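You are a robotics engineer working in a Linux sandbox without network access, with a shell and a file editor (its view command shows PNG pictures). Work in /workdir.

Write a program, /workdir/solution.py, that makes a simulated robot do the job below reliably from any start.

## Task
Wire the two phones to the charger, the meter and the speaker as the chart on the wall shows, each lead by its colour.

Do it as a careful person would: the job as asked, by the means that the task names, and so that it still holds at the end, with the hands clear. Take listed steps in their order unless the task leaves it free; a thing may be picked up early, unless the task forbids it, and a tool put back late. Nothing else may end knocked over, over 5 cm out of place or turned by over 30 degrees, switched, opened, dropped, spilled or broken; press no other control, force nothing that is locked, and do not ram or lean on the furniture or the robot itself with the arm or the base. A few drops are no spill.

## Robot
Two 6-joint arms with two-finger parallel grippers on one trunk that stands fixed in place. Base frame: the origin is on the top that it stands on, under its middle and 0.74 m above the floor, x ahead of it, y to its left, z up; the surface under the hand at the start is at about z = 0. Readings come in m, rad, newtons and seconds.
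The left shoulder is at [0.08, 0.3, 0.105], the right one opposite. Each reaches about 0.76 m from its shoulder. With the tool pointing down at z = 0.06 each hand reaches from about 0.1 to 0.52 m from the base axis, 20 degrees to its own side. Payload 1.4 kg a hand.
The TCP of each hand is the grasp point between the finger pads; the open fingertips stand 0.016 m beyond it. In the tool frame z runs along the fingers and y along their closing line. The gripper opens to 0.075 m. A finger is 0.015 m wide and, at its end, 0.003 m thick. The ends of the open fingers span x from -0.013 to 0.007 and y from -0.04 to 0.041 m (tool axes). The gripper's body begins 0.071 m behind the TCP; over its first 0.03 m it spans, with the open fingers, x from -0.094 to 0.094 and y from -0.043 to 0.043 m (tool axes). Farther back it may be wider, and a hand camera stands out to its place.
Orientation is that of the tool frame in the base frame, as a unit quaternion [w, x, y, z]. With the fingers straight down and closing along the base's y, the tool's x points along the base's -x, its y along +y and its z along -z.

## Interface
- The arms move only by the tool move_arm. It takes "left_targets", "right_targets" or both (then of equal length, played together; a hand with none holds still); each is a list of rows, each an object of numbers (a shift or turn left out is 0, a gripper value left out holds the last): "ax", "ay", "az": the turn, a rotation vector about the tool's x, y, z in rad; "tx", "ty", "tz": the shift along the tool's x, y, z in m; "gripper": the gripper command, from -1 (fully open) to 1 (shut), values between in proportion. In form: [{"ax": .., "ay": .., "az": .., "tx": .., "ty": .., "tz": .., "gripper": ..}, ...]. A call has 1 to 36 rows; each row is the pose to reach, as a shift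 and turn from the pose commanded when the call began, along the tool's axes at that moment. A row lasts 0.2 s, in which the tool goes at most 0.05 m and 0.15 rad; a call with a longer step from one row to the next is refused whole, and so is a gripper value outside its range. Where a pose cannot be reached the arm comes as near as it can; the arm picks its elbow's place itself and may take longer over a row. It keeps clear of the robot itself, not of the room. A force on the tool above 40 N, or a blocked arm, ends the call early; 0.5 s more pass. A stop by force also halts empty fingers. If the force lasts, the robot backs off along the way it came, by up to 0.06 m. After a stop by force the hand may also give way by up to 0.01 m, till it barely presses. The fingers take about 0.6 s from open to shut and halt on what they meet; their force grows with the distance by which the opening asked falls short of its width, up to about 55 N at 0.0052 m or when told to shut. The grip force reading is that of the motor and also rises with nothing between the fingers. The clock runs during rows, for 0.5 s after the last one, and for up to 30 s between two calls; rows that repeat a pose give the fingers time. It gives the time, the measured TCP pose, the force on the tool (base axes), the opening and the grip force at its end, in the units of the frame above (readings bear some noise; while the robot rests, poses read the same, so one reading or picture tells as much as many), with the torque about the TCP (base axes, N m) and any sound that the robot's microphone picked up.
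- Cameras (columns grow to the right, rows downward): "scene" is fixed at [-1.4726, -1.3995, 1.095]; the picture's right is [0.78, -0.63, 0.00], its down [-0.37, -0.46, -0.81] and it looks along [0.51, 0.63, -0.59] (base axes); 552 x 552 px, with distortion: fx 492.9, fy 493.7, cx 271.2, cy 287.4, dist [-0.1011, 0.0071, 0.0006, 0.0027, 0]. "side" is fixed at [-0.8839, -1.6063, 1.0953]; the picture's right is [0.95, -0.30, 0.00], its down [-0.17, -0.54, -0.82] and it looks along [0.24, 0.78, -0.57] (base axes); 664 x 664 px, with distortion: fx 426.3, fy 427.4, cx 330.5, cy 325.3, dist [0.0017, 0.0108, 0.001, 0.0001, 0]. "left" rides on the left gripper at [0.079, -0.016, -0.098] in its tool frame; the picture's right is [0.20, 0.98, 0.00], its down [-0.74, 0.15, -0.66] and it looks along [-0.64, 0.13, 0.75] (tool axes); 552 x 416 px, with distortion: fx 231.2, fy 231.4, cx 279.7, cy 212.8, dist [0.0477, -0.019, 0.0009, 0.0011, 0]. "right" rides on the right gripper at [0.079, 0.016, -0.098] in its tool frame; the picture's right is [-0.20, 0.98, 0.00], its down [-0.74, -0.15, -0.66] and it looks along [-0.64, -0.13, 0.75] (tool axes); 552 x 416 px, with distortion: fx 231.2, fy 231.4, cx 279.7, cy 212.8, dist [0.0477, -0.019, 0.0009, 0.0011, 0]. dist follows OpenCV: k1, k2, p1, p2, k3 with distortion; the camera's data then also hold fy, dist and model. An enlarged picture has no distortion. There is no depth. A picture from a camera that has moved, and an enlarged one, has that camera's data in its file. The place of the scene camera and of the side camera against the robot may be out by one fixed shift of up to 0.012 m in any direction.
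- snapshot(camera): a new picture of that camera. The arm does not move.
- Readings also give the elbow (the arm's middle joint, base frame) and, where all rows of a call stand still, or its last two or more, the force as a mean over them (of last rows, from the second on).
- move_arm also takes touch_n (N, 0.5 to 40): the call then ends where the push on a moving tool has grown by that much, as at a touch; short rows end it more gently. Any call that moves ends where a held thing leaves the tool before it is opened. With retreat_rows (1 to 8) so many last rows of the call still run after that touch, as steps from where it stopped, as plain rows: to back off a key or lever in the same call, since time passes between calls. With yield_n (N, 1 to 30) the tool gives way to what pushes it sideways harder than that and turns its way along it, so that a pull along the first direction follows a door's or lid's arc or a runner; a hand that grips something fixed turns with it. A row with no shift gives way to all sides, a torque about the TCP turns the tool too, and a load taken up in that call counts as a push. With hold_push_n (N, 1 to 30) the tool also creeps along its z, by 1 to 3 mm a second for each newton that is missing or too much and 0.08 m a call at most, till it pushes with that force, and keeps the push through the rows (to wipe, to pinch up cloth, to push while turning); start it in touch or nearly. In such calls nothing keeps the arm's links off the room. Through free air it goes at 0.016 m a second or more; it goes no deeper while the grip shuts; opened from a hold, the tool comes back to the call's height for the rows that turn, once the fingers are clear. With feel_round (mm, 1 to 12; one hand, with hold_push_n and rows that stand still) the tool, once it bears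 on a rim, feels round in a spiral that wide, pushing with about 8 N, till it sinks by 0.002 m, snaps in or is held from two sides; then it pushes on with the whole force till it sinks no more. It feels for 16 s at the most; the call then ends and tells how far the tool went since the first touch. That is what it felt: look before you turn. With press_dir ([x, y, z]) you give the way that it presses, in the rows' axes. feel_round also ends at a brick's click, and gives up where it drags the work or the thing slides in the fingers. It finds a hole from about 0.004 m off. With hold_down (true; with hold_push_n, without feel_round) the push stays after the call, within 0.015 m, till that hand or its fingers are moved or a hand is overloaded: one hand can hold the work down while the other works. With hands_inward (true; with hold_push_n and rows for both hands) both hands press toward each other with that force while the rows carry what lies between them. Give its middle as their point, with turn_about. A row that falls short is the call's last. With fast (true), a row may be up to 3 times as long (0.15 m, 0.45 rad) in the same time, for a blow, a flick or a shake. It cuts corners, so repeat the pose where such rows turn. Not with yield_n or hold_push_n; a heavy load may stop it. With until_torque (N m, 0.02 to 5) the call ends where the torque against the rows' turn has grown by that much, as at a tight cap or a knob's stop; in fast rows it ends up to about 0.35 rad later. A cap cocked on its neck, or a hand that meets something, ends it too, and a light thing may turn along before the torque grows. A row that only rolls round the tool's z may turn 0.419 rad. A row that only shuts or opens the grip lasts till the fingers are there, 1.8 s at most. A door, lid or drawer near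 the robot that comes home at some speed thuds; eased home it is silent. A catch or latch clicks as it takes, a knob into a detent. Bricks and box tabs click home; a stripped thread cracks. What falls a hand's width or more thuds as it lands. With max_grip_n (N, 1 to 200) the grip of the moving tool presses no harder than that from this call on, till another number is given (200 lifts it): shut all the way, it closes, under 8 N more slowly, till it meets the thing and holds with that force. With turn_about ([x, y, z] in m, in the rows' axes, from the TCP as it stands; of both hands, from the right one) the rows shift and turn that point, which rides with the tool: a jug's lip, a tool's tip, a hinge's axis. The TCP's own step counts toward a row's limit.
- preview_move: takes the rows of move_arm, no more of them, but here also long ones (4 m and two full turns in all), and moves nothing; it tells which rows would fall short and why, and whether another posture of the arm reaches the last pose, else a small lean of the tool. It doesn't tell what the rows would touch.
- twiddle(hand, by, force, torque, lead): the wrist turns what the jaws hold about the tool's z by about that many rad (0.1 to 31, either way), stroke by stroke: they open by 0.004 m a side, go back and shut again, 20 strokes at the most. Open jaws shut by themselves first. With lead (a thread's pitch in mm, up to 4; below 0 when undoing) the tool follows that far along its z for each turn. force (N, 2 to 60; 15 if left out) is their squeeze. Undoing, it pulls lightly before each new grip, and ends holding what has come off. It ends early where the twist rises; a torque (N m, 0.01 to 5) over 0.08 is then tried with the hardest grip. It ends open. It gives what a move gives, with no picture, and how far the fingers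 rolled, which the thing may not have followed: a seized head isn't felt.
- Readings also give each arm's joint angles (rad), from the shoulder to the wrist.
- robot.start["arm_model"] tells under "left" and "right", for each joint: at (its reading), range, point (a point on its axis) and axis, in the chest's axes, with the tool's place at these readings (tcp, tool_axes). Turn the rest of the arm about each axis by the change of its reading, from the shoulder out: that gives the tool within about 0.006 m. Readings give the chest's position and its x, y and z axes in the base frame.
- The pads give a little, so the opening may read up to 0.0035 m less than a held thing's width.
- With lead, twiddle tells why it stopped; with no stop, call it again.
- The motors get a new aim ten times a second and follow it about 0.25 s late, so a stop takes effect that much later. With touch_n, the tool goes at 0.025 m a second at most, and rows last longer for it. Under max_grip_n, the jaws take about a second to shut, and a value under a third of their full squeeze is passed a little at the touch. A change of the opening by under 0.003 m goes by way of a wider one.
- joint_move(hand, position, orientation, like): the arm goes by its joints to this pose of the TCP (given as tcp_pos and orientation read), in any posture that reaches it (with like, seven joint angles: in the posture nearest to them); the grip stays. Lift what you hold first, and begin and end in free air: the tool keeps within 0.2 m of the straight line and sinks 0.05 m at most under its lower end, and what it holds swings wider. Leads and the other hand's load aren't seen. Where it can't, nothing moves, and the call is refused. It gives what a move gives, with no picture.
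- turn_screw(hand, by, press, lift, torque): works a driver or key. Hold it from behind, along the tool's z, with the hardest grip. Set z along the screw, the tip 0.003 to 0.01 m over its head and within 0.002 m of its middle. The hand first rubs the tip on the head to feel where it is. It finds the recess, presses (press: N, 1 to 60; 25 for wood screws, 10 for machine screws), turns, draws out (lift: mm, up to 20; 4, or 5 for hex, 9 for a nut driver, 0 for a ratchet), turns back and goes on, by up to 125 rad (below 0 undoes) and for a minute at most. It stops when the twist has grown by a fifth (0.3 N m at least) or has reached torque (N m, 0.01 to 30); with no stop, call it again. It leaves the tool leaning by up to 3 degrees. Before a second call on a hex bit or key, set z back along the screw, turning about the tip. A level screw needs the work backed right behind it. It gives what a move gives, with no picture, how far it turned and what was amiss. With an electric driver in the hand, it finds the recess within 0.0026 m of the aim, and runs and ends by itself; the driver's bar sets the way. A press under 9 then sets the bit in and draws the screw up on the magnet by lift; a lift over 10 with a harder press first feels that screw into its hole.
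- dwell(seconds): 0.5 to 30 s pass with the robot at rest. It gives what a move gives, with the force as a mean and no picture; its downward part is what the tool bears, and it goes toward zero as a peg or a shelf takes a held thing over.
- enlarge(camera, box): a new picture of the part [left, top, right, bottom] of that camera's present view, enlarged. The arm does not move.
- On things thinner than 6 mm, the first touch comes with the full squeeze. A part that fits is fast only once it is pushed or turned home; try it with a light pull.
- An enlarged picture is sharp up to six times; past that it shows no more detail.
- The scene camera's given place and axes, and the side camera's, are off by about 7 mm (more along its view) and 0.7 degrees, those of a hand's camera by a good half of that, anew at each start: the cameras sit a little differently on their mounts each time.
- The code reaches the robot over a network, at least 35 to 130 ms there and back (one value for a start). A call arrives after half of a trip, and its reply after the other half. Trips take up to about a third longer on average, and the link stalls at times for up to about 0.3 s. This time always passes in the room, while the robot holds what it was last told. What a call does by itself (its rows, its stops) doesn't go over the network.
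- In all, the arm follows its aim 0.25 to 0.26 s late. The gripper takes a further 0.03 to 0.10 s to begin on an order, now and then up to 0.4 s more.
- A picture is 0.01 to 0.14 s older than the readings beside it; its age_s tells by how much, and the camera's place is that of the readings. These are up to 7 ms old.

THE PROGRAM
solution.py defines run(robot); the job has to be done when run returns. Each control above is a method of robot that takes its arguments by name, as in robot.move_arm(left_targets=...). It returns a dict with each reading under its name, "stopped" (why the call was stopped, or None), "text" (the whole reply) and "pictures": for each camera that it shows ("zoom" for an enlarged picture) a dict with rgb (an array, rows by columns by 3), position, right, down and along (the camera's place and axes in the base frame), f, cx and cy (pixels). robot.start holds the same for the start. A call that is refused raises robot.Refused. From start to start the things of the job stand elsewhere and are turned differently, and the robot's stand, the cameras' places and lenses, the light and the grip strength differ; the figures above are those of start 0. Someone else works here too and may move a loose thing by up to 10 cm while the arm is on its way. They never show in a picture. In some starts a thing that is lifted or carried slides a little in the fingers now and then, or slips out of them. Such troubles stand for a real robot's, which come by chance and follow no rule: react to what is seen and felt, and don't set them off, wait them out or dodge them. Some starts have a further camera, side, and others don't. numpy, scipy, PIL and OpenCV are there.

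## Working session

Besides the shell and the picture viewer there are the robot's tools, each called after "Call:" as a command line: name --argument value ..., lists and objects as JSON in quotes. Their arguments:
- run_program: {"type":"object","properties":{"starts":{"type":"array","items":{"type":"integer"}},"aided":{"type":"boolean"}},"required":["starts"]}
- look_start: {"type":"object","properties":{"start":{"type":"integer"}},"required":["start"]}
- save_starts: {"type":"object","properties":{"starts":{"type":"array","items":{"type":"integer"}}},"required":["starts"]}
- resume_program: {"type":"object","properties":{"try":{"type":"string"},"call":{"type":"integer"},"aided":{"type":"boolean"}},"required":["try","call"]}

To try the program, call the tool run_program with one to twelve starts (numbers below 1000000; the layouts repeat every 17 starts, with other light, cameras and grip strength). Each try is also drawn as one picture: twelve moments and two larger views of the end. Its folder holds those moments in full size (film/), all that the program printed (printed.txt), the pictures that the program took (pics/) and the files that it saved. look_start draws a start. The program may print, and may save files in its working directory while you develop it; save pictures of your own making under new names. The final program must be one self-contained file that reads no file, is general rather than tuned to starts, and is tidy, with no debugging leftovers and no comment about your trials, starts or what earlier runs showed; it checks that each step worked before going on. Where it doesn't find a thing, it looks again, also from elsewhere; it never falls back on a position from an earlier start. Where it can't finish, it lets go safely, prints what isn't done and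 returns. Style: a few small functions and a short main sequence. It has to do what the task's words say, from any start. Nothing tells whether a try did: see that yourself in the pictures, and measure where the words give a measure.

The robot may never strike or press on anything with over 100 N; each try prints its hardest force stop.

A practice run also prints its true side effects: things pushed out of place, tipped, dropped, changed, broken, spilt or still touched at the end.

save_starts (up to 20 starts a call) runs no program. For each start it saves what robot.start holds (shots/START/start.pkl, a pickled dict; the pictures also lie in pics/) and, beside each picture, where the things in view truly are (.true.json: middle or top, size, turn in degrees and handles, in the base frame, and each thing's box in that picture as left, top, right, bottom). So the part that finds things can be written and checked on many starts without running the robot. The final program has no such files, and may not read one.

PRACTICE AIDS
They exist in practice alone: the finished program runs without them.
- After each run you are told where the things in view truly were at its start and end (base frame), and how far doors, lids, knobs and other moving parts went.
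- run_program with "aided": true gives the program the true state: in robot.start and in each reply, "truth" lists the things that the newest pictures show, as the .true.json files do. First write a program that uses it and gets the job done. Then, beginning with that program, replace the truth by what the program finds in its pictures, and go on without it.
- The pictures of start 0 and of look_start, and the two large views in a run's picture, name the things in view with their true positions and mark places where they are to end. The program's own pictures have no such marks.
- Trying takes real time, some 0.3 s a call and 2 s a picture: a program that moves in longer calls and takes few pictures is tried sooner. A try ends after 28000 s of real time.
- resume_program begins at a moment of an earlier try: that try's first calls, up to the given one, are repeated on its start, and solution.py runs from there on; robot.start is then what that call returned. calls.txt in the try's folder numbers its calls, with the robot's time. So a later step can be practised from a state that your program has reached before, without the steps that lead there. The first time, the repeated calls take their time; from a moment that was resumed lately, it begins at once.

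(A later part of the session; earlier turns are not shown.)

```bash
cd /workdir && cat dev/d_hand.py dev/e_find.py
```

```text
# ---------------------------------------------------------------- a hand and its camera

FULL_WIDTH = 75 * MM
FINGERTIP = np.array([7, 1.1, 16]) * MM  # the corner nearest the camera, from the finger's inner face
# cuts through a finger: z, least and most x, least and most y from its inner face
FINGER = [grid((xa, xb), (ya, yb), [z]) * MM for z, xa, xb, ya, yb in (
    (16, -6, 7, 0, 2.3), (-11.5, -31, 7.6, .5, 7), (-38, -52, 8, 2, 17.5), (-70, -60, 10, 3, 32))]
PALM = grid((-20, 30), (-45, 45), (-66, -90)) * MM
JOINT_SLACK = .025  # a turn that takes up a joint's friction and play
WHOLE_VIEW = [20, 30, 540, 416]
TRAVEL_HEIGHT = .095
ROW_KEYS, LONGEST_ROW = ('tx', 'ty', 'tz', 'ax', 'ay', 'az'), (.046, .138, .16)


def camera_pose(shot):
    return frame(shot['position'], Rotation.from_matrix(np.c_[shot['right'], shot['down'], shot['along']]).as_matrix())


def aloft(pose):
    return shift(z=max(TRAVEL_HEIGHT - pose[2, 3], 0)) @ pose


class Hand:
    """One arm. Its readings are off, so a Kalman filter learns their errors from pictures of the shelf.

    The errors are six joint offsets, six joint sags, the tool's mounting and the shelf's place.
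    """

    def __init__(self, robot, side):
        self.robot, self.side, self.reply = robot, side, robot.start
        self.outward = 1 if side == 'left' else -1
        model, joints = robot.start['arm_model'][side], [0, 1, 3, 4, 5, 6]
        chest = np.array(robot.start['chest position'])
        self.zero, self.limits = np.array(model['at'])[joints], np.array(model['range'])[joints]
        self.points, self.axes = np.array(model['point'])[joints] + chest, unit(np.array(model['axis'])[joints])
        self.tip = frame(model['tcp'] + chest, Rotation.from_matrix(np.transpose(model['tool_axes'])).as_matrix())
        self.lens = robot.start['pictures'][side]
        self.eye = inv(self.reading()) @ camera_pose(self.lens)
        self.gains = balance(self.lens['rgb'], None)
        self.errors = np.r_[np.zeros(18), .44, .1, 0]
        self.doubt = np.diag(np.r_[.05, [.03] * 5, [.1] * 6, [.004] * 3, [.01] * 3, .04, .09, .002] ** 2)
        self.learnt_at, self.shut, self.heard = np.eye(4), False, ''

    def read(self, name):
        return np.array(self.reply[f'{self.side}_{name}'])

    def reading(self):
        return frame(self.read('tcp_pos'), Rotation.from_quat(np.roll(self.read('orientation'), -1)).as_matrix())

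    def forward(self, joints):
        """The tool's pose at these joint angles, and its Jacobian."""
        pose, axes, points = np.eye(4), [], []
        for axis, point, angle in zip(self.axes, self.points, joints - self.zero):
            axes.append(pose[:3, :3] @ axis)
            points.append(carry(pose, point))
            turn = rot(axis * angle)
            pose = pose @ frame(point - turn @ point, turn)
        pose = pose @ self.tip
        return pose, np.hstack([np.cross(axes, pose[:3, 3] - points), axes]).T

    def true_pose(self, joints, errors=None):
        errors = self.errors if errors is None else errors
        pose, rates = self.forward(joints)
        load = rates[2] + np.cross(rates[3:].T, -.1 * pose[:3, 2])[:, 2]
        return frame(-errors[18:]) @ self.forward(joints + errors[:6] + errors[6:12] * load)[0] @ nudge(errors[12:18])

    def solve(self, target, model, joints):
        """The joint angles at which the model gives the target pose, or None."""
        for _ in range(40):
            pose = model(joints)
            miss = (gap(pose, target).reshape(2, 3) @ pose[:3, :3].T).ravel()
            if norm(miss) < 5e-5:
                return joints
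            rates = self.forward(joints)[1]
            step = np.linalg.solve(rates.T @ rates + 1e-5 * np.eye(6), rates.T @ miss)
            joints = joints + step * min(1, .4 / np.abs(step).max())
        return None

    def reach(self, target, joints):
        """The joint angles near these that truly bring the tool to the target."""
        joints = self.solve(target, self.true_pose, joints)
        if joints is None:
            raise Trouble('a place is out of reach')
        return joints

    def joints(self):
        rough = self.read('joint angles')[[0, 1, 3, 4, 5, 6]]
        exact = self.solve(self.reading(), lambda joints: self.forward(joints)[0], rough)
        return rough if exact is None else exact

    def pose(self):
        return self.true_pose(self.joints())

    def leeway(self, *targets):
        """How far the joints stay from their limits at these poses, in radians.

        Negative if a pose is out of reach, or brings the gripper close to the shoulder or the trunk.
        """
        least = 1.
        for target in targets:
            gripper = carry(target, [[0, 0, 0], [0, 0, -.13], self.eye[:3, 3]])[:, :2] + self.errors[18:20]
            cramped = gripper[0, 0] < .17 or norm(gripper, axis=1).min() < .095
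            cramped |= norm(gripper - self.points[0, :2], axis=1).min() < .13
            joints = None if cramped else self.solve(target, self.true_pose, self.zero)
            if joints is None:
                return -1.
            least = min(least, *(joints - self.limits[:, 0]), *(self.limits[:, 1] - joints))
        return least

    def unsureness(self):
        """The pose's rates of change with the errors, and its covariance, in the tool's axes."""
        joints = self.joints()
        pose = self.true_pose(joints)
        rates = np.transpose([gap(pose, self.true_pose(joints, self.errors + step)) / MM for step in np.eye(21) * MM])
        return rates, rates @ self.doubt @ rates.T + spread(1.2, .25)

    def learn(self, measured, covariance):
        """Update the errors from a measured pose of the tool, unless it is much like the last one."""
        if norm(gap(self.learnt_at, measured) * [1, 1, 1, .1, .1, .1]) < 15 * MM:
            return
        before = self.errors
        for _ in range(2):
            rates, expected = self.unsureness()
            gain = self.doubt @ rates.T @ inv(expected + 4 * covariance)
            self.errors = before + gain @ (gap(self.pose(), measured) + rates @ (self.errors - before))
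        self.doubt, self.learnt_at = self.doubt - gain @ rates @ self.doubt, measured

    def play(self, path, grip=None, **options):
        """Move as the joints do along a path that begins where they are, while the fingers go to an opening."""
        poses = [self.forward(path[0])[0]]
        for a, b in zip(path, path[1:]):
            way = norm(gap(poses[-1], self.forward(b)[0]).reshape(2, 3), axis=1)
            count = 1 + int(max(np.r_[way, np.abs(b - a).max()] / LONGEST_ROW))
            poses += [self.forward(joints)[0] for joints in np.linspace(a, b, count + 1)[1:]]
        for i in range(0, len(poses) - 1, 36):
            rows = [dict(zip(ROW_KEYS, gap(poses[i], pose).tolist())) for pose in poses[i + 1:i + 37]]
            if grip is not None:
                rows[0]['gripper'], self.shut = float(1 - 2 * grip / FULL_WIDTH), not grip
            self.reply = self.robot.move_arm(**{f'{self.side}_targets': rows}, **options)
            self.heard += self.reply.get('heard') or ''
            if self.reply['stopped']:
                raise Trouble(self.reply['stopped'])

    def open(self, width):
        self.play([self.joints()] * 3, grip=width)

    def close(self, force):
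        self.play([self.joints()] * 3, grip=0, max_grip_n=force)

    def holds(self):
        return self.shut and self.read('width') > 4 * MM

    def go(self, *targets, stride=35 * MM, grip=None):
        """Move through these poses on straight lines, turning about the vertical the way that the wrist can."""
        path, here = [self.joints()], self.pose()
        for target in targets:
            yaws = np.array([heading(here), heading(target)])
            a, b = (level((0, 0, 0), -yaw) @ frame(axes=pose[:3, :3]) for yaw, pose in zip(yaws, (here, target)))
            way, lean = target[:3, 3] - here[:3, 3], gap(a, b)
            count = int(max(norm(way) / stride, (norm(lean) + np.ptp(yaws)) / (3.7 * stride))) + 1
            for t in np.arange(1, count + 1) / count:
                waypoint = level(here[:3, 3] + t * way, yaws @ [1 - t, t]) @ a @ nudge(t * lean)
                joints = self.solve(waypoint, self.true_pose, path[-1])
                path += [] if joints is None else [joints]
            here = target
        path.append(self.reach(here, path[-1]))
        self.play([path[0], *np.clip(path[1:], *(self.limits + [.02, -.02]).T)], grip)

    def travel(self, *targets, **options):
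        """Go up, over to the first pose, down to it and on through the others."""
        high = [aloft(pose) for pose in (self.pose(), targets[0]) if pose[2, 3] < TRAVEL_HEIGHT - .01]
        self.go(*high, *targets, **options)

    def park(self):
        self.travel(tool(np.array([.27, .42 * self.outward, .17]) - self.errors[18:], 0, 25 * DEG))

    def glide(self, step, run_up):
        """Move by a small step, but arrive along run_up, so that every joint's friction acts as last time."""
        joints, pose = self.joints(), self.pose() @ nudge(step)
        end, start = self.reach(pose, joints), self.reach(frame(-run_up) @ pose, joints)
        way = np.copysign(np.maximum(np.abs(end - start), JOINT_SLACK), end - start)
        self.play([joints, *(end - t * way for t in (1, 1, .7, .45, .25, .1, 0, 0))])

    def look(self, point=None, size=None):
        """A picture of the whole view, or one enlarged to show so many metres round a point."""
        pose, box = self.pose(), WHOLE_VIEW
        if point is not None:
            x, y, z = carry(inv(pose @ self.eye), point)
            half = np.clip(self.lens['f'] * size / z / 2, 46, 260) * np.array([1, .755])
            centre = np.array([self.lens['cx'], self.lens['cy']]) + self.lens['f'] * np.array([x, y]) / z
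            centre = np.clip(centre, half, [552, 416] - half)
            box = np.rint(np.r_[centre - half, centre + half]).astype(int).tolist()
        reply = self.robot.enlarge(camera=self.side, box=box)
        shot = reply['pictures']['zoom']
        self.heard += reply.get('heard') or ''
        self.gains = balance(shot['rgb'], self.gains)
        return self.hide_fingers(Picture(shot, pose @ self.eye, self.gains))

    def hide_fingers(self, picture, sides=(-1, 1)):
        pose = picture.pose @ inv(self.eye)
        picture.free[:] = 1
        picture.cover(carry(pose, PALM), MM)
        for side in sides:
            for cuts in zip(FINGER, FINGER[1:]):
                picture.cover(carry(pose, (np.vstack(cuts) + [0, self.read('width') / 2, 0]) * [1, side, 1]), .7 * MM)
        return picture

    def calibrate_eye(self):
        """Place the camera by where it sees the open fingertips, dark against the wall."""
        picture = self.look(carry(self.pose(), FINGERTIP * [1, 0, 1]), .12)
        bright, view, lhs, rhs = picture.hsv[..., 2], inv(self.eye), [], []
        dark = (bright < (np.percentile(bright, 3) + np.median(bright)) / 2).astype(np.uint8)
        for side in (-1, 1):
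            point = carry(view, (FINGERTIP + [0, self.read('width') / 2, 0]) * [1, side, 1])
            (x, y), r = picture.project(point).astype(int), int(16 * MM * picture.f / point[2])
            left, top = max(x - r, 0), max(y - r, 0)
            labels = cv2.connectedComponents(dark[top:y + 2 * r, left:x + r])[1]
            if not labels[-1].any():
                raise Trouble('a fingertip is not to be seen')
            rows, columns = np.nonzero(labels == np.bincount(labels[-1][labels[-1] > 0]).argmax())
            end = rows <= rows.min() + .6 * MM * picture.f / point[2]
            seen = np.array([columns[end].mean() + left, rows.min() + top - .5])
            across = np.c_[np.eye(2), (picture.centre - seen) / picture.f]
            lhs.append(across @ view[:3, :3])
            rhs.append(across @ point)
        correction = frame(np.linalg.lstsq(np.vstack(lhs), np.concatenate(rhs), rcond=None)[0])
        if norm(correction[:3, 3]) > 20 * MM:
            raise Trouble('the fingertips are not where they should be')
        self.eye = correction @ self.eye


# ---------------------------------------------------------------- finding things

LEAD_COLOURS = ('black', 'blue', 'orange', 'purple', 'red')
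# maps with a point for each millimetre
TABLE = np.dstack(np.broadcast_arrays(np.c_[-450:-5], np.r_[-420:450], 4)) * MM
WALL = np.dstack(np.broadcast_arrays(200, np.r_[300:-350:-1], np.c_[80:350])) * MM
Plug = namedtuple('Plug', 'colour kind size pose')  # size is the body's width and height as it lies


def in_axes(covariance, pose):
    """A covariance given in a pose's axes, in those of its parent frame."""
    turn = np.kron(np.eye(2), pose[:3, :3])
    turn[:3, 3:] = np.cross(np.eye(3), pose[:3, 3]) @ pose[:3, :3]
    return turn @ covariance @ turn.T


def guess_shelf(picture, covariance):
    """The shelf's rough pose, by its colours."""
    mean, wide, marks = np.zeros(6), covariance, shelf_spots()
    for blur, count in zip(np.geomspace(6, 1, 10), [6000] + [800] * 9):
        steps = RNG.multivariate_normal(mean, wide, count)
        poses = np.array([nudge(step) for step in steps])
        score = 150 * picture.match(marks, poses, blur * picture.f / 250) - .3 * dot(steps @ inv(covariance), steps)
        best = steps[np.argsort(-score)[:60]]
        wide = .75 * (best - mean).T @ (best - mean) / len(best) + .15 * wide
        mean = best.mean(0)
    return nudge(mean)


def see_shelf(hand, picture):
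    """Fit the shelf, learn the arm's errors from it and correct the picture's pose; tells if it worked."""
    pose = hand.pose()
    covariance = in_axes(hand.unsureness()[1], pose)
    for attempt in range(3):
        start = guess_shelf(picture, covariance) if attempt or np.trace(hand.doubt[18:, 18:]) > 9e-3 else None
        shelf, unsure, share = fit(SHELF, [picture], np.eye(4), 4 * covariance, (8, 5, 3, 2, 1), start)
        say('  shelf', attempt, round(share, 2), len(SHELF.outline(picture, shelf)[0]), fmt(gap(pose, inv(shelf) @ pose)))  #D
        if share > .55:
            picture.pose = inv(shelf) @ picture.pose
            hand.learn(inv(shelf) @ pose, in_axes(unsure, inv(pose) @ shelf))
            return True
    show('noshelf', picture, (SHELF, np.eye(4)))  #D
    return False


def chart_colours(picture):
    """The colours of the chart's lines from left to right, where all ten run side by side; or None."""
    rgb = peek(picture.rgb * picture.free[..., None], picture.pixels(WALL))
    hsv = cv2.cvtColor(rgb, cv2.COLOR_RGB2HSV)
    ink = (rgb.min(2) > 0) & (rgb.min(2) < .55 * np.percentile(rgb.min(2), 90))
    like = np.dstack([ink * .1] + [likeness(hsv * [1, 1, 0], TINT[colour]) for colour in LEAD_COLOURS[1:]])
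    votes = Counter()
    for marks, row in zip(ink, like):
        runs = np.split(row, np.flatnonzero(np.diff(marks, prepend=False)))[1::2]
        lines = tuple(LEAD_COLOURS[run.mean(0).argmax()] for run in runs if 1 < len(run) < 15)
        votes[lines] += sorted(lines) == sorted(2 * LEAD_COLOURS)
    lines, count = votes.most_common(1)[0]
    say('chart', lines, count)  #D
    return lines if count > 5 else None


def spot_plugs(picture, colour):
    """Places that look like a plug of this colour lying on the table, best first, as (score, pose)."""
    like = peek(likeness(picture.hsv, TINT[colour]) * picture.free, picture.pixels(TABLE))
    thick = cv2.blur(like, (7, 7)) * (cv2.blur(like, (35, 35)) < .6)
    seeds = TABLE[::2, ::2][thick[::2, ::2] > max(.6, np.sort(thick, axis=None)[-2400])]
    if not len(seeds):
        return []
    turns = np.array([level((0, 0, 0), yaw) for yaw in np.arange(-180, 180, 10) * DEG])
    poses = np.tile(turns, (len(seeds), 1, 1))
    poses[:, :3, 3] = np.repeat(seeds, len(turns), 0)
    scores, found = picture.match(plug_spots(colour), poses, .5), []
    while scores.max() > .5 and len(found) < 4:
        best = poses[scores.argmax()]
        found.append((scores.max(), best @ shift(BODY / 2)))
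        near = np.abs(carry(inv(best), poses[:, :3, 3]))
        scores[(near[:, 0] < 24 * MM) & (near[:, 1] < 10 * MM)] = 0
    return found


def examine(picture, colour, kinds, near):
    """The plug that lies near a point, of whichever of these kinds, flat or on its edge; or None."""
    guesses = [pose for _, pose in spot_plugs(picture, colour) if norm(middle(pose) - near) < 25 * MM]
    sizes = {size: kind for kind in kinds for size in (PLUGS[kind][:2], PLUGS[kind][1::-1])}
    best, least = None, .6
    for guess, size in product(guesses[:1], sizes):
        prior = level([*guess[:2, 3], size[1] / 2 * MM], heading(guess))
        pose, _, share = fit(plug_shape(size, colour), [picture], prior, spread((4, 4, 2), (4, 3, 10), MIDDLE),
                             (5, 3, 2, 1))
        say('  examine', colour, size, fmt(pose), round(share, 2))  #D
        if share > least:
            best, least = Plug(colour, sizes[size], size, pose), share
    show('examine', picture, *([(plug_shape(best.size, colour), best.pose)] if best else []))  #D
    return best
```

```bash
cd /workdir && cat dev/f_handle.py dev/g_job.py
```

```text
# ---------------------------------------------------------------- the bench

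SEARCH_PLACES = grid((-.11, -.24), np.linspace(-.33, .33, 6), [0])


class Bench:
    """Both hands, of which one works while the other is parked, and what is known of the table."""

    def __init__(self, robot):
        self.hands = [Hand(robot, 'right'), Hand(robot, 'left')]
        self.hand = None
        self.seated = set()  # the sockets that have their plug
        self.places = {}  # for each socket, where its plug was last
        self.clutter = np.full(TABLE.shape[:2], .05, np.float32)  # 0 where the table was last seen bare, else up to 1

    def use(self, hand):
        if self.hand not in (None, hand):
            self.hand.park()
        self.hand = hand
        return hand

    def seated_boxes(self):
        return [carry(socket_pose(name), plug_box(PLUGS[SOCKETS[name][1]])) for name in self.seated]

    def locate(self, point=None, size=None, tip=None):
        """A picture whose pose is put right by the shelf in it, and whether that worked."""
        picture = self.hand.look(point, size)
        for box in self.seated_boxes():
            picture.cover(grid(*box.T), 2 * MM)
        if tip is not None:
            picture.cover(carry(self.hand.pose() @ tip, grid((-.05, 0), (-.008, .008), (-.006, .006))), MM)
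        return picture, see_shelf(self.hand, picture)

    def look_over(self, place):
        """A picture from above of the table round a place, or None if no hand can take it."""
        hands = sorted(self.hands, key=lambda hand: hand is not self.hand)
        for yaw, hand, tilt in product((0, 35, -35, 70, -70), hands, (12, 22, 0, -10)):
            pose = tool((0, 0, 0), yaw * DEG, tilt * DEG)
            sight = carry(pose, [-.36, 0, 1])
            pose = frame([*place[:2], 0] + .23 * sight / sight[2]) @ pose @ frame(-hand.eye[:3, 3])
            if hand.leeway(pose) > .08:
                self.use(hand).travel(pose)
                picture = self.locate()[0]
                pixels = picture.pixels(TABLE)
                seen = peek(picture.free, pixels) > .99
                self.clutter[seen] = 1 - peek(likeness(picture.hsv, TINT['green']), pixels)[seen]
                show('over', picture)  #D
                return picture
        return None


def calibrate(bench, hand):
    """Learn where the hand's camera, the arm and the shelf truly are."""
    if bench.hand:
        hand.errors[18:], hand.doubt[18:, 18:] = bench.hand.errors[18:], np.eye(3) * .012 ** 2
    side, here = bench.use(hand).outward, hand.pose()[:3, 3]
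    hand.go(tool(here + [-.04, -.03 * side, .1], 0, 40 * DEG), tool(here + [-.04, -.08 * side, .2], 0, 80 * DEG))
    hand.calibrate_eye()
    hand.go(tool(here + [-.08, -.2 * side, .06], 0, 35 * DEG))
    seen = bench.locate()[1]
    for x, y, z, yaw, tilt in ((-.1, .03, .12, 0, 30), (-.06, .15, .08, 15, 40), (-.13, .07, .08, -25, 45),
                               (-.15, .09, .14, 20, 20), (-.06, .03, .075, 0, 35)):
        hand.go(tool((x, side * y - hand.errors[19], z if seen else z + .06), side * yaw * DEG, tilt * DEG))
        seen += bench.locate()[1]
    say(hand.side, 'eye', hand.eye[:3, 3] * 1000, 'shelf', hand.errors[18:] * 1000, seen)  #D
    if seen < 2:
        raise Trouble('the shelf is not to be seen')


def find_plugs(bench, colour, sockets):
    """Search the table, from where they were last, for the loose plugs that go to these sockets."""
    kinds, found = [SOCKETS[name][1] for name in sockets], []
    starts = [bench.places.get(name, socket_pose(name)[:3, 3] - [.11, 0, 0]) for name in sockets]
    for place in [*starts, *sorted(SEARCH_PLACES, key=lambda place: norm(place - starts[0]))]:
        picture = bench.look_over(place)
        for score, guess in spot_plugs(picture, colour) if picture else ():
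            say(' spot', colour, round(float(score), 2), fmt(guess))  #D
            if all(norm(middle(guess) - middle(plug.pose)) > 12 * MM for plug in found):
                close = bench.hand.look(middle(guess), .1)
                close.pose = picture.pose
                found += filter(None, [examine(close, colour, kinds, middle(guess))])
            for plugs in permutations(sorted(found, key=lambda plug: -plug.pose[1, 3]), len(kinds)):
                if [plug.kind for plug in plugs] == kinds:
                    bench.places.update(zip(sockets, (middle(plug.pose) for plug in plugs)))
                    return dict(zip(sockets, plugs))
    raise Trouble(f'a {colour} plug is not to be seen')


# ---------------------------------------------------------------- gripping a plug

TILT = 40 * DEG  # at this tilt the fingers' far edges stay clear of a device's face
GRIP_ROOM = 14 * MM
Grasp = namedtuple('Grasp', 'hand tilt turn')


def grasp_pose(size, tilt=TILT, turn=0.):
    """The tool's pose in the frame of a level plug, with its fingertips just above the plug's underside."""
    return level(MIDDLE, turn) @ tool([-5.5 * MM, 0, (.7 - size[1] / 2) * MM], 0, tilt) @ frame(-FINGERTIP * [1, 0, 1])


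def upright(pose):
    return level(middle(pose), heading(pose)) @ frame(-MIDDLE)


def on_edge(plug):
    return plug.size[0] < plug.size[1]


def clearance(bench, pose, width):
    """How far the gripper stays from the shelf, the devices, the seated plugs and the things beside the shelf."""
    finger = np.vstack([np.linspace(a, b, 6).reshape(-1, 3) for a, b in zip(FINGER, FINGER[1:])]) + [0, width / 2, 0]
    body = grid(np.linspace(-94, 94, 9), (-45, 0, 45), (-71, -100)) * MM
    points = carry(pose, np.vstack([finger, finger * [1, -1, 1], body]))[:, None]
    boxes = np.array([*SHELF.solids, *bench.seated_boxes(), [[-.3, -1, -1], [1, SHELF_ENDS[0] * MM - .065, .025]]])
    return np.maximum(boxes[:, 0] - points, points - boxes[:, 1]).max(2).min()


def possible_grasps(bench, plug):
    """The ways to grip a plug that are within reach and clear, or else the least cramped one."""
    room = {}
    for turn, tilt, hand in product((0, np.pi), (TILT, 22 * DEG, 5 * DEG)[on_edge(plug):], bench.hands):
        pose = upright(plug.pose) @ grasp_pose(plug.size, tilt, turn)
        if hand.leeway(pose, aloft(pose)) > .05:
            room[Grasp(hand, tilt, turn)] = clearance(bench, pose, plug.size[0] * MM + GRIP_ROOM)
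    if not room:
        raise Trouble(f'a {plug.colour} plug is out of reach')
    return [grasp for grasp in room if room[grasp] >= min(3 * MM, max(room.values()))]


def pick(bench, plug, grasp):
    """Look at the plug from close above and grip it; tells whether the grip is a full one.

    The fingers close gently, and if they meet a cable beside the plug they try again above it or farther on.
    """
    hand, shape = bench.use(grasp.hand), plug_shape(plug.size, plug.colour)
    opening = plug.size[0] * MM + GRIP_ROOM
    above = [shift(z=.06) @ upright(plug.pose) @ grasp_pose(plug.size, min(tilt * DEG, grasp.tilt), grasp.turn)
             for tilt in (15, 25, 40)]
    hand.travel(max(above, key=lambda pose: hand.leeway(pose) > .05), grip=opening)
    picture = hand.look(middle(plug.pose), .07)
    pose, _, share = fit(shape, [picture], plug.pose, spread((4, 4, 2), (3, 2, 5), MIDDLE), (8, 5, 3, 1))
    say(' plug', fmt(pose), fmt(gap(plug.pose, pose)), round(share, 2)); show('plug', picture, (shape, pose))  #D
    if share < .55:
        raise Trouble(f'a {plug.colour} plug is no longer where it was')
    for x, z in np.array([(0, 0), (0, 4.5), (7, 0), (7, 4.5)]) * MM:
        grip = upright(pose) @ shift(x, 0, z) @ grasp_pose(plug.size, grasp.tilt, grasp.turn)
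        hand.go(shift(z=.02) @ grip)
        hand.go(grip, stride=7 * MM)
        say(' miss', fmt(gap(hand.pose(), grip)))  #D
        hand.close(10)
        say(' width', hand.read('width') * 1000, plug.size, hand.read('gripper_force')); show('shut', hand.look(middle(pose), .07))  #D
        if -2.5 < hand.read('width') / MM - plug.size[0] < 1:
            hand.close(20 if z else 200)
            say(' firm', hand.read('width') * 1000, hand.read('gripper_force'))  #D
            return not x + z
        hand.open(opening)
    raise Trouble(f'the fingers do not close on a {plug.colour} plug alone')


def let_go(hand):
    hand.open(min(hand.read('width') + 9 * MM, FULL_WIDTH))
    hand.go(shift(z=.05) @ hand.pose() @ shift(z=-.015))


def put_down(bench, plug, grasp, costs):
    """Lay the held plug on the cheapest bare spot within reach; gives that spot. One on its edge is tipped over."""
    hand, tip_over = grasp.hand, on_edge(plug) * RNG.choice((-1, 1)) * 40 * DEG
    grip = frame(axes=rot([tip_over, 0, 0])) @ grasp_pose(plug.size, grasp.tilt, grasp.turn)
    costs = costs + 1.5 * cv2.blur(bench.clutter, (41, 55))[::10, ::10].ravel()
    yaws = np.arange(-3, 4) * 40 * DEG
    for spot, yaw in zip(*np.unravel_index(np.argsort(costs[:, None] + .15 * np.abs(yaws), None)[:900],
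                                           (len(SPOTS), len(yaws)))):
        pose = level([*SPOTS[spot, :2], (plug.size[1] / 2 + 1.5) * MM], yaws[yaw]) @ frame(-MIDDLE) @ grip
        if hand.leeway(pose, aloft(pose)) > .08:
            say('PUT', SPOTS[spot] * 1000, round(yaws[yaw] / DEG), round(float(costs[spot]), 3))  #D
            hand.travel(shift(z=.02) @ pose, stride=25 * MM)
            hand.go(pose, stride=8 * MM)
            let_go(hand)
            return SPOTS[spot]
    raise Trouble(f'there is no room for a {plug.colour} plug')


# ---------------------------------------------------------------- plugging in

STIFFNESS = np.array([80, 80, 80, 10, 10, 10])  # of the joints, in N m per radian
STAND_OFF = 3 * MM


def see_held(hand, plug):
    """Measure the plug's pose in the fingers."""
    prior, shape = hand.pose() @ inv(grasp_pose(plug.size)), plug_shape(plug.size, plug.colour)
    picture = hand.look(middle(prior), .045)
    if plug.colour != 'black':
        hand.hide_fingers(picture, [-hand.outward])
    pose, _, share = fit(shape, [picture], prior, spread((3.5, 1.2, 2), (1, 3, .7), MIDDLE), (5, 3, 2, 1, 1))
    x, _, z, _, pitch, _ = gap(prior @ frame(MIDDLE), pose @ frame(MIDDLE))
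    say(' held', fmt(gap(prior, pose)), round(share, 2)); show('held', picture, (shape, pose))  #D
    if share < .55 or abs(x) > 6 * MM or z < -4 * MM or abs(pitch) > 6 * DEG:
        raise Trouble(f'a {plug.colour} plug has shifted in the fingers')
    return inv(hand.pose()) @ pose


def see_tip(bench, tip, seat):
    """The pose of the held plug's tip in the frame of its socket."""
    picture, seen = bench.locate(seat[:3, 3], .22, tip)
    if not seen:
        raise Trouble('a socket is not to be seen')
    return inv(seat) @ picture.pose @ inv(bench.hand.eye) @ tip


def aim(bench, tip, seat, goal):
    """Bring the tip to a pose in front of its socket; gives the pose that it came to."""
    pose = see_tip(bench, tip, seat)
    for allowed in np.array([.6, .7, .8, .9, 1.1]) * MM:
        bench.hand.glide(gap(pose @ inv(tip), goal @ inv(tip)), np.array([.02, 0, 0]))
        pose = see_tip(bench, tip, seat)
        say(' aim', fmt(gap(goal, pose)))  #D
        if np.abs(gap(goal, pose)[1:3]).max() < allowed:
            break
    return pose


def push(bench, tip, seat, pose):
    """Push the plug with growing force till it snaps home; if it does not, draw it back. Tells if it is home.

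    The joints are soft, so each is turned on by as much as the force will bend it back.
    """
    hand = bench.hand
    start, sent, hand.heard = shift(-pose[0, 3]) @ hand.pose(), hand.joints(), ''

    def press(depth, force):
        nonlocal sent
        before, joints = sent, hand.reach(shift(depth) @ start, sent)
        tcp, rates = hand.forward(joints)
        sent = joints + rates.T @ np.r_[force, 0, 0, np.cross(tcp[:3, :3] @ tip[:3, 3], [force, 0, 0])] / STIFFNESS
        hand.play(np.linspace(before, sent, 5)[[0, 1, 2, 3, 4, 4]])

    def depth_now():
        picture = bench.locate(seat[:3, 3], .22, tip)[0]
        say('  push', force, fmt(inv(seat) @ picture.pose @ inv(hand.eye) @ tip), hand.read('ft_force'), hand.heard)  #D
        return (picture.pose @ inv(hand.eye) @ tip)[0, 3]

    depth = 0
    for force in (0, 2, 4.5, 7, 10, 13, 16, 20):
        press(np.clip(depth, 0, .014) + 2 * MM, force)
        depth = depth_now()
        if 'snap' in hand.heard:
            press(depth, 0)
            return True
        if force > 4 and depth < 2 * MM:
            break
    for force in (0, -4, -8, -12):
        press(-10 * MM, force)
        if depth_now() < -4 * MM:
            break
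    press(-20 * MM, 0)
    return False


def plug_in(bench, plug, socket):
    """Measure the held plug against the plain front of the shelf, aim it and push it home."""
    hand, seat, to_tip = bench.hand, socket_pose(socket), shift(PLUGS[plug.kind][2] * MM)
    showing = shift(-.05, seat[1, 3], .022) @ grasp_pose(plug.size)
    hand.travel(showing, stride=25 * MM)
    for y, z in ((0, 0), (0, .8), (0, -.8)):
        tip = see_held(hand, plug) @ to_tip
        hand.go(seat @ shift(-.022) @ inv(tip), stride=15 * MM)
        if push(bench, tip, seat, aim(bench, tip, seat, shift(-STAND_OFF, y * MM, z * MM))):
            bench.seated.add(socket)
            bench.places[socket] = middle(seat)
            say('SEATED', socket)  #D
            return let_go(hand)
        hand.go(showing, stride=15 * MM)
    raise Trouble(f'a {plug.colour} plug does not go into {socket}')


# ---------------------------------------------------------------- the leads

SPOTS = TABLE[::10, ::10].reshape(-1, 3)
LOOP_DEPTH, LOOP_MARGIN = -.195, .025  # how far a connected lead's loop reaches, behind and beside its sockets
SPAN = .28  # plugs of one lead that are farther apart drag each other
MOST_MOVES, ROUNDS = 10, 1


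class Lead:
    """A lead with its two sockets, left one first, and the leads that are connected before it."""

    def __init__(self, colour, sockets):
        self.colour, self.sockets, self.earlier = colour, sockets, []
        self.ys = [socket_pose(name)[1, 3] for name in sockets]

    def loose(self, bench):
        return [name for name in self.sockets if name not in bench.seated]

    def covers(self, places, margin=0.):
        """Whether its loop will lie over these places."""
        inside = np.abs(places[..., 1] - np.mean(self.ys)) < np.ptp(self.ys) / 2 + LOOP_MARGIN + margin
        return inside & (places[..., 0] > LOOP_DEPTH - margin)

    def allows(self, bench, socket, places):
        """Whether this end can go to these places without crossing or dragging the other end."""
        end = self.sockets.index(socket)
        apart = places - bench.places[self.sockets[1 - end]]
        return (norm(apart, axis=-1) < SPAN) & (apart[..., 1] * (1 - 2 * end) > .03)

    def costs(self, bench, socket, wish):
        """For each spot on the table, how badly it suits this end when that should lie near wish."""
        outside = (SPOTS[:, 0] > -.08) | (SPOTS[:, 0] < -.27) | (SPOTS[:, 1] < -.32)
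        covered = np.any([outside] + [lead.covers(SPOTS, 8 * MM) for lead in self.earlier], 0)
        return norm(SPOTS - wish, axis=1) + .3 * ~self.allows(bench, socket, SPOTS) + .5 * covered + outside


def read_chart(bench):
    """The leads that the chart on the wall shows."""
    for x, y in ((-.12, -.03), (-.06, -.03), (-.12, .04)):
        bench.hand.travel(tool((x, y, .23), 0, 80 * DEG))
        picture = bench.hand.look(np.array([.2, -.035, .2]), .52)
        show('chart', picture)  #D
        colours = chart_colours(picture)
        if colours:
            return [Lead(colour, [name for name, line in zip(SOCKETS, colours) if line == colour])
                    for colour in LEAD_COLOURS]
    raise Trouble('the chart cannot be read')


def put_in_order(bench, leads):
    """Leads that go to the right come first, and of two that go the same way, the one that ends farther on."""
    pictures = [picture for y in (.19, -.02, -.23) if (picture := bench.look_over([-.13, y]))]
    ranks = {}
    for lead in leads:
        seen = [middle(pose) for picture in pictures for score, pose in spot_plugs(picture, lead.colour) if score > .7]
        say('survey', lead.colour, np.round(np.array(seen) * 1000).tolist())  #D
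        if seen:
            bench.places.update(dict.fromkeys(lead.sockets, np.median(seen, 0)))
        else:
            find_plugs(bench, lead.colour, lead.sockets)
        goal = np.mean(lead.ys)
        ranks[lead] = (1, -goal) if goal > np.mean([bench.places[name][1] for name in lead.sockets]) else (0, goal)
    leads.sort(key=ranks.get)
    for i, lead in enumerate(leads):
        lead.earlier = leads[:i]
    say('ORDER', [lead.colour for lead in leads])  #D


def move_plug(bench, lead, socket, plug, wish, connect):
    """Pick up a plug. Plug it in if that is asked and the grip allows it, else lay it down near wish."""
    grasps, grip = possible_grasps(bench, plug), grasp_pose(plug.size)
    direct = {grasp: min(.25, grasp.hand.leeway(upright(plug.pose) @ grip, socket_pose(socket) @ grip, aloft(socket_pose(socket) @ grip)))
              for grasp in grasps if connect and grasp.tilt == TILT and not grasp.turn}
    connect, costs = max(direct.values(), default=0) > .08, lead.costs(bench, socket, wish)
    if connect:
        grasp = max(direct, key=lambda grasp: (direct[grasp], grasp.hand is bench.hand))
    else:
        goal = SPOTS[costs.argmin()]
        grasp = min(grasps, key=lambda grasp: (grasp.turn, -grasp.hand.outward * (goal[1] + grasp.hand.errors[19])))
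        bench.look_over(goal)
    say('MOVE', lead.colour, socket, plug.size, fmt(plug.pose), connect, grasp.hand.side, round(grasp.tilt / DEG), round(grasp.turn), grasp.hand.reply['clock'])  #D
    try:
        if pick(bench, plug, grasp) and connect:
            plug_in(bench, plug, socket)
    finally:
        if grasp.hand.holds():
            bench.places[socket] = put_down(bench, plug, grasp, costs)


def clear_loop(bench, lead, later):
    """Move a plug of a later lead from where this lead's loop will lie; tells if there was one."""
    for other in later:
        if any(lead.covers(bench.places[name], .04) for name in other.loose(bench)):
            plugs = find_plugs(bench, other.colour, other.loose(bench))
            for name in sorted(plugs, key=lambda name: -abs(bench.places[name][1] - np.mean(lead.ys))):
                if lead.covers(bench.places[name]):
                    move_plug(bench, other, name, plugs[name], bench.places[name], False)
                    return True
    return False


def advance(bench, lead):
    """Plug in one end of a lead or, where that would cross or drag the other end, bring one nearer."""
    plugs = find_plugs(bench, lead.colour, lead.loose(bench))
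    wishes = {name: socket_pose(name)[:3, 3] * [0, 1, 0] - [.1, 0, 0] for name in plugs}
    ready = [name for name in plugs if lead.allows(bench, name, middle(socket_pose(name)))]
    name = max(ready or plugs, key=lambda name: (
        norm(bench.places[name] - wishes[name]) - lead.costs(bench, name, wishes[name]).min()))
    move_plug(bench, lead, name, plugs[name], wishes[name], name in ready)


def connect(bench, lead, later):
    """Make room for a lead and plug in both of its ends, trying again after a mishap."""
    clear = False
    for _ in range(MOST_MOVES):
        if not lead.loose(bench):
            return
        try:
            clear = clear or not clear_loop(bench, lead, later)
            if clear:
                advance(bench, lead)
        except (Trouble, bench.hand.robot.Refused) as trouble:
            print(f'Trying again: {trouble}')
            let_go(bench.hand)


def inspect(bench, leads):
    """Look whether each plug is still in its socket."""
    colours = {name: lead.colour for lead in leads for name in lead.sockets}
    for y in (.135, -.04, -.205):
        picture = bench.look_over([-.06, y])
        for name in [name for name in bench.seated if picture and abs(socket_pose(name)[1, 3] - y) < .07]:
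            body = spots(colours[name], 1, (-20, -15, -10), (-2, 2), [3]) * [MM, MM, MM, 1, 1]
            score = bench.hand.hide_fingers(picture).match(body, socket_pose(name)[None], .5)[0]
            say('inspect', name, round(float(score), 2))  #D
            if score < -.5:
                bench.seated.remove(name)


def run(robot):
    bench = Bench(robot)
    try:
        for hand in bench.hands:
            calibrate(bench, hand)
        leads = read_chart(bench)
        put_in_order(bench, leads)
        for _ in range(ROUNDS):
            for i, lead in enumerate(leads):
                connect(bench, lead, leads[i + 1:])
            inspect(bench, leads)
            if len(bench.seated) == len(SOCKETS):
                break
        bench.hand.park()
    except (Trouble, robot.Refused) as trouble:
        print(f'Giving up: {trouble}')
    empty = [name for name in SOCKETS if name not in bench.seated]
    print(f'Not plugged in: {", ".join(empty)}' if empty else 'All five leads are plugged in.')
```

```bash
cd /workdir && cat dev/hook.py tmp/lib.py tmp/ev.sh tmp/top.py dev/x6.py; ls runs | tail -40; nproc
```

```text
# ---- development hook
import pickle, time, os, traceback
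np.set_printoptions(suppress=True, precision=2, linewidth=200)
class Rec:
    def __init__(s, robot, replay=None, upto=0):
        s.robot = robot; s.log = []; s.replay = []; s.Refused = getattr(robot, 'Refused', Exception)
        if replay:
            s.start, log = load_log(replay); s.replay = log[:upto]
        else: s.start = robot.start
    def __getattr__(s, name):
        def call(**k):
            if s.replay:
                n, k0, r = s.replay.pop(0); assert n == name, (n, name, len(s.log))
            else:
                if s.robot is None: raise SystemExit('log over')
                r = getattr(s.robot, name)(**k)
            s.log.append((name, k, r))
            for l in r['text'].split('\n'):
                if name != 'enlarge' and not l.startswith(('stops so far', 'left_', 'right_', 'chest', 'clock', 'left joints', 'right joints')): print('  ![%d]' % len(s.log), l[:300])
            return r
        return call
    def dump(s):
        log = []
        for n, k, r in s.log:
            r = dict(r); r.pop('text', None) if False else None
            if r.get('pictures'): r['pictures'] = {c: dict(p, rgb=cv2.imencode('.png', p['rgb'])[1]) for c, p in r['pictures'].items()}
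            log.append((n, k, r))
        pickle.dump((s.start, log), open('log.pkl', 'wb'))
def load_log(path):
    start, log = pickle.load(open(path + '/log.pkl', 'rb'))
    for n, k, r in log:
        for p in (r.get('pictures') or {}).values(): p['rgb'] = cv2.imdecode(p['rgb'], 1)
    return start, log
def draw(picture, items, s=1.5):
    im = cv2.resize((np.clip(picture.rgb,0,1) ** .8 * 255 * (.7 + .3 * picture.free[..., None])).astype(np.uint8)[:, :, ::-1], None, fx=s, fy=s, interpolation=cv2.INTER_CUBIC)
    for shape, pose in items:
        for u in picture.project(shape.outline(picture, pose)[1]):
            cv2.circle(im, tuple(int(v) for v in np.clip((u + .5) * s * 16 - 8, -1e6, 1e6)), 16, (255, 255, 0), -1, cv2.LINE_AA, 4)
    return np.ascontiguousarray(np.rot90(im, 2))
def show(name, picture, *items):
    cv2.imwrite('d%03d_%s.jpg' % (len(REC.log), name), draw(picture, items))
def fmt(pose_or_step):
    v = gap(np.eye(4), pose_or_step) if np.ndim(pose_or_step) == 2 else pose_or_step
    return '[%.1f %.1f %.1f | %.1f %.1f %.1f]' % (*(v[:3] / MM), *(v[3:] / DEG))
def say(*a): print('[%d]' % len(REC.log), *a)
_main = run
def run(robot):
    global REC
    REC = Rec(robot, *REPLAY)
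    try: _main(REC)
    except Exception: traceback.print_exc(file=__import__('sys').stdout)
    finally:
        if robot is not None: REC.dump()
import sys,os; os.chdir('/workdir')
FILES=[f for f in ('a_geom.py','b_vision.py','c_things.py','d_hand.py','e_find.py','f_handle.py','g_job.py') if os.path.exists('dev/'+f)]
src='def run(r):pass\n'+''.join(open('dev/'+f).read() for f in FILES)+'\nREPLAY=()\n'+open('dev/hook.py').read()
open('tmp/_all.py','w').write(src)
exec(compile(src,'tmp/_all.py','exec'))
class Fake:
    def __init__(s,start): s.start=start
def montage(ims,cols,cell=460,out='tmp/a.png'):
    ims=[cv2.resize(i,(cell,int(cell*i.shape[0]/i.shape[1])),interpolation=cv2.INTER_AREA) for i in ims]
    h=max(i.shape[0] for i in ims); r=np.zeros((h*-(-len(ims)//cols),cell*cols,3),np.uint8)
    for k,i in enumerate(ims): r[k//cols*h:k//cols*h+i.shape[0],k%cols*cell:k%cols*cell+cell]=i
    cv2.imwrite(out,r)
def load_fits(run):
    start,log=pickle.load(open(run+'/log.pkl','rb')); fits=pickle.load(open(run+'/fits.pkl','rb'))
    def pic(f):
        shot=dict(log[f['n']-1][2]['pictures']['zoom']); shot['rgb']=cv2.imdecode(shot['rgb'],1)
        p=Picture(shot,f['pose'].copy(),f['gains']); p.free=np.unpackbits(f['free'])[:p.free.size].reshape(p.free.shape).astype(np.float32); return p
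    return fits,pic
#!/bin/sh
# key events of a run
grep -E "MOVE|PUT|SEATED|ORDER|Trying|Giving|!\[|Not plugged|All five|Traceback" /workdir/runs/$1/printed.txt | grep -v -E "stops so far|heard: snap" | cut -c1-${2:-150}
exec(open('/workdir/tmp/lib.py').read())
def load_views(run):
    out=[]
    for x,y,rgb,free,pose,f,c in pickle.load(open(f'runs/{run}/views.pkl','rb')):
        p=Picture.__new__(Picture); p.rgb=rgb.astype(np.float32); p.hsv=cv2.cvtColor(p.rgb,cv2.COLOR_RGB2HSV); p.free=free.astype(np.float32); p.pose=pose; p.f=f; p.centre=c; out.append(p)
    return out
def mosaic(views):
    im=np.zeros(TABLE.shape,np.float32); best=np.full(TABLE.shape[:2],9.)
    for p in views:
        u=p.pixels(TABLE); seen=peek(p.free,u)>.99; d=norm(TABLE-p.pose[:3,3],axis=-1); m=seen&(d<best)
        im[m]=peek(p.rgb,u)[m]; best[m]=d[m]
    return np.ascontiguousarray((np.clip(im,0,1)**.7*255).astype(np.uint8)[::-1,::-1,::-1])
if __name__=='__main__':
    ims=[]
    for r in sys.argv[1:]:
        im=np.ascontiguousarray(mosaic(load_views(r))[10:370,130:790]); cv2.putText(im,str(int(r.split('start')[1])%17),(4,24),0,.8,(0,255,255),2); ims.append(im)
    montage(ims,2,690)
def run(robot):
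    bench = Bench(robot)
    for hand in bench.hands: calibrate(bench, hand)
    read_chart(bench)
    views = []
    for x, y in ((-.13, .19), (-.22, .19), (-.22, -.02), (-.13, -.02), (-.13, -.23), (-.22, -.23)):
        p = bench.look_over([x, y])
        if p: views.append((x, y, p.rgb.astype(np.float16), p.free > .5, p.pose, p.f, p.centre))
    pickle.dump(views, open('views.pkl', 'wb'))
002_start0
003_start0
004_start0
005_start1
005_start10
005_start11
005_start12
005_start15
005_start2
005_start6
005_start7
006_start0
007_start0
007_start6
008_start0
009_start0
010_start0
011_start0
012_start0
013_start0
013_start2
014_start0
014_start10
014_start2
014_start4
015_start0
016_start17
016_start18
016_start20
016_start21
016_start24
016_start25
016_start26
016_start27
016_start29
016_start31
016_start32
016_start33
2
```

```bash
cd /workdir && python3 tmp/top.py 016_start17 016_start18 016_start20 016_start21 016_start24 016_start25 && cp tmp/a.png tmp/top1.png && python3 tmp/top.py 016_start26 016_start27 016_start29 016_start31 016_start32 016_start33 && cp tmp/a.png tmp/top2.png
```

```text
(no output)
```

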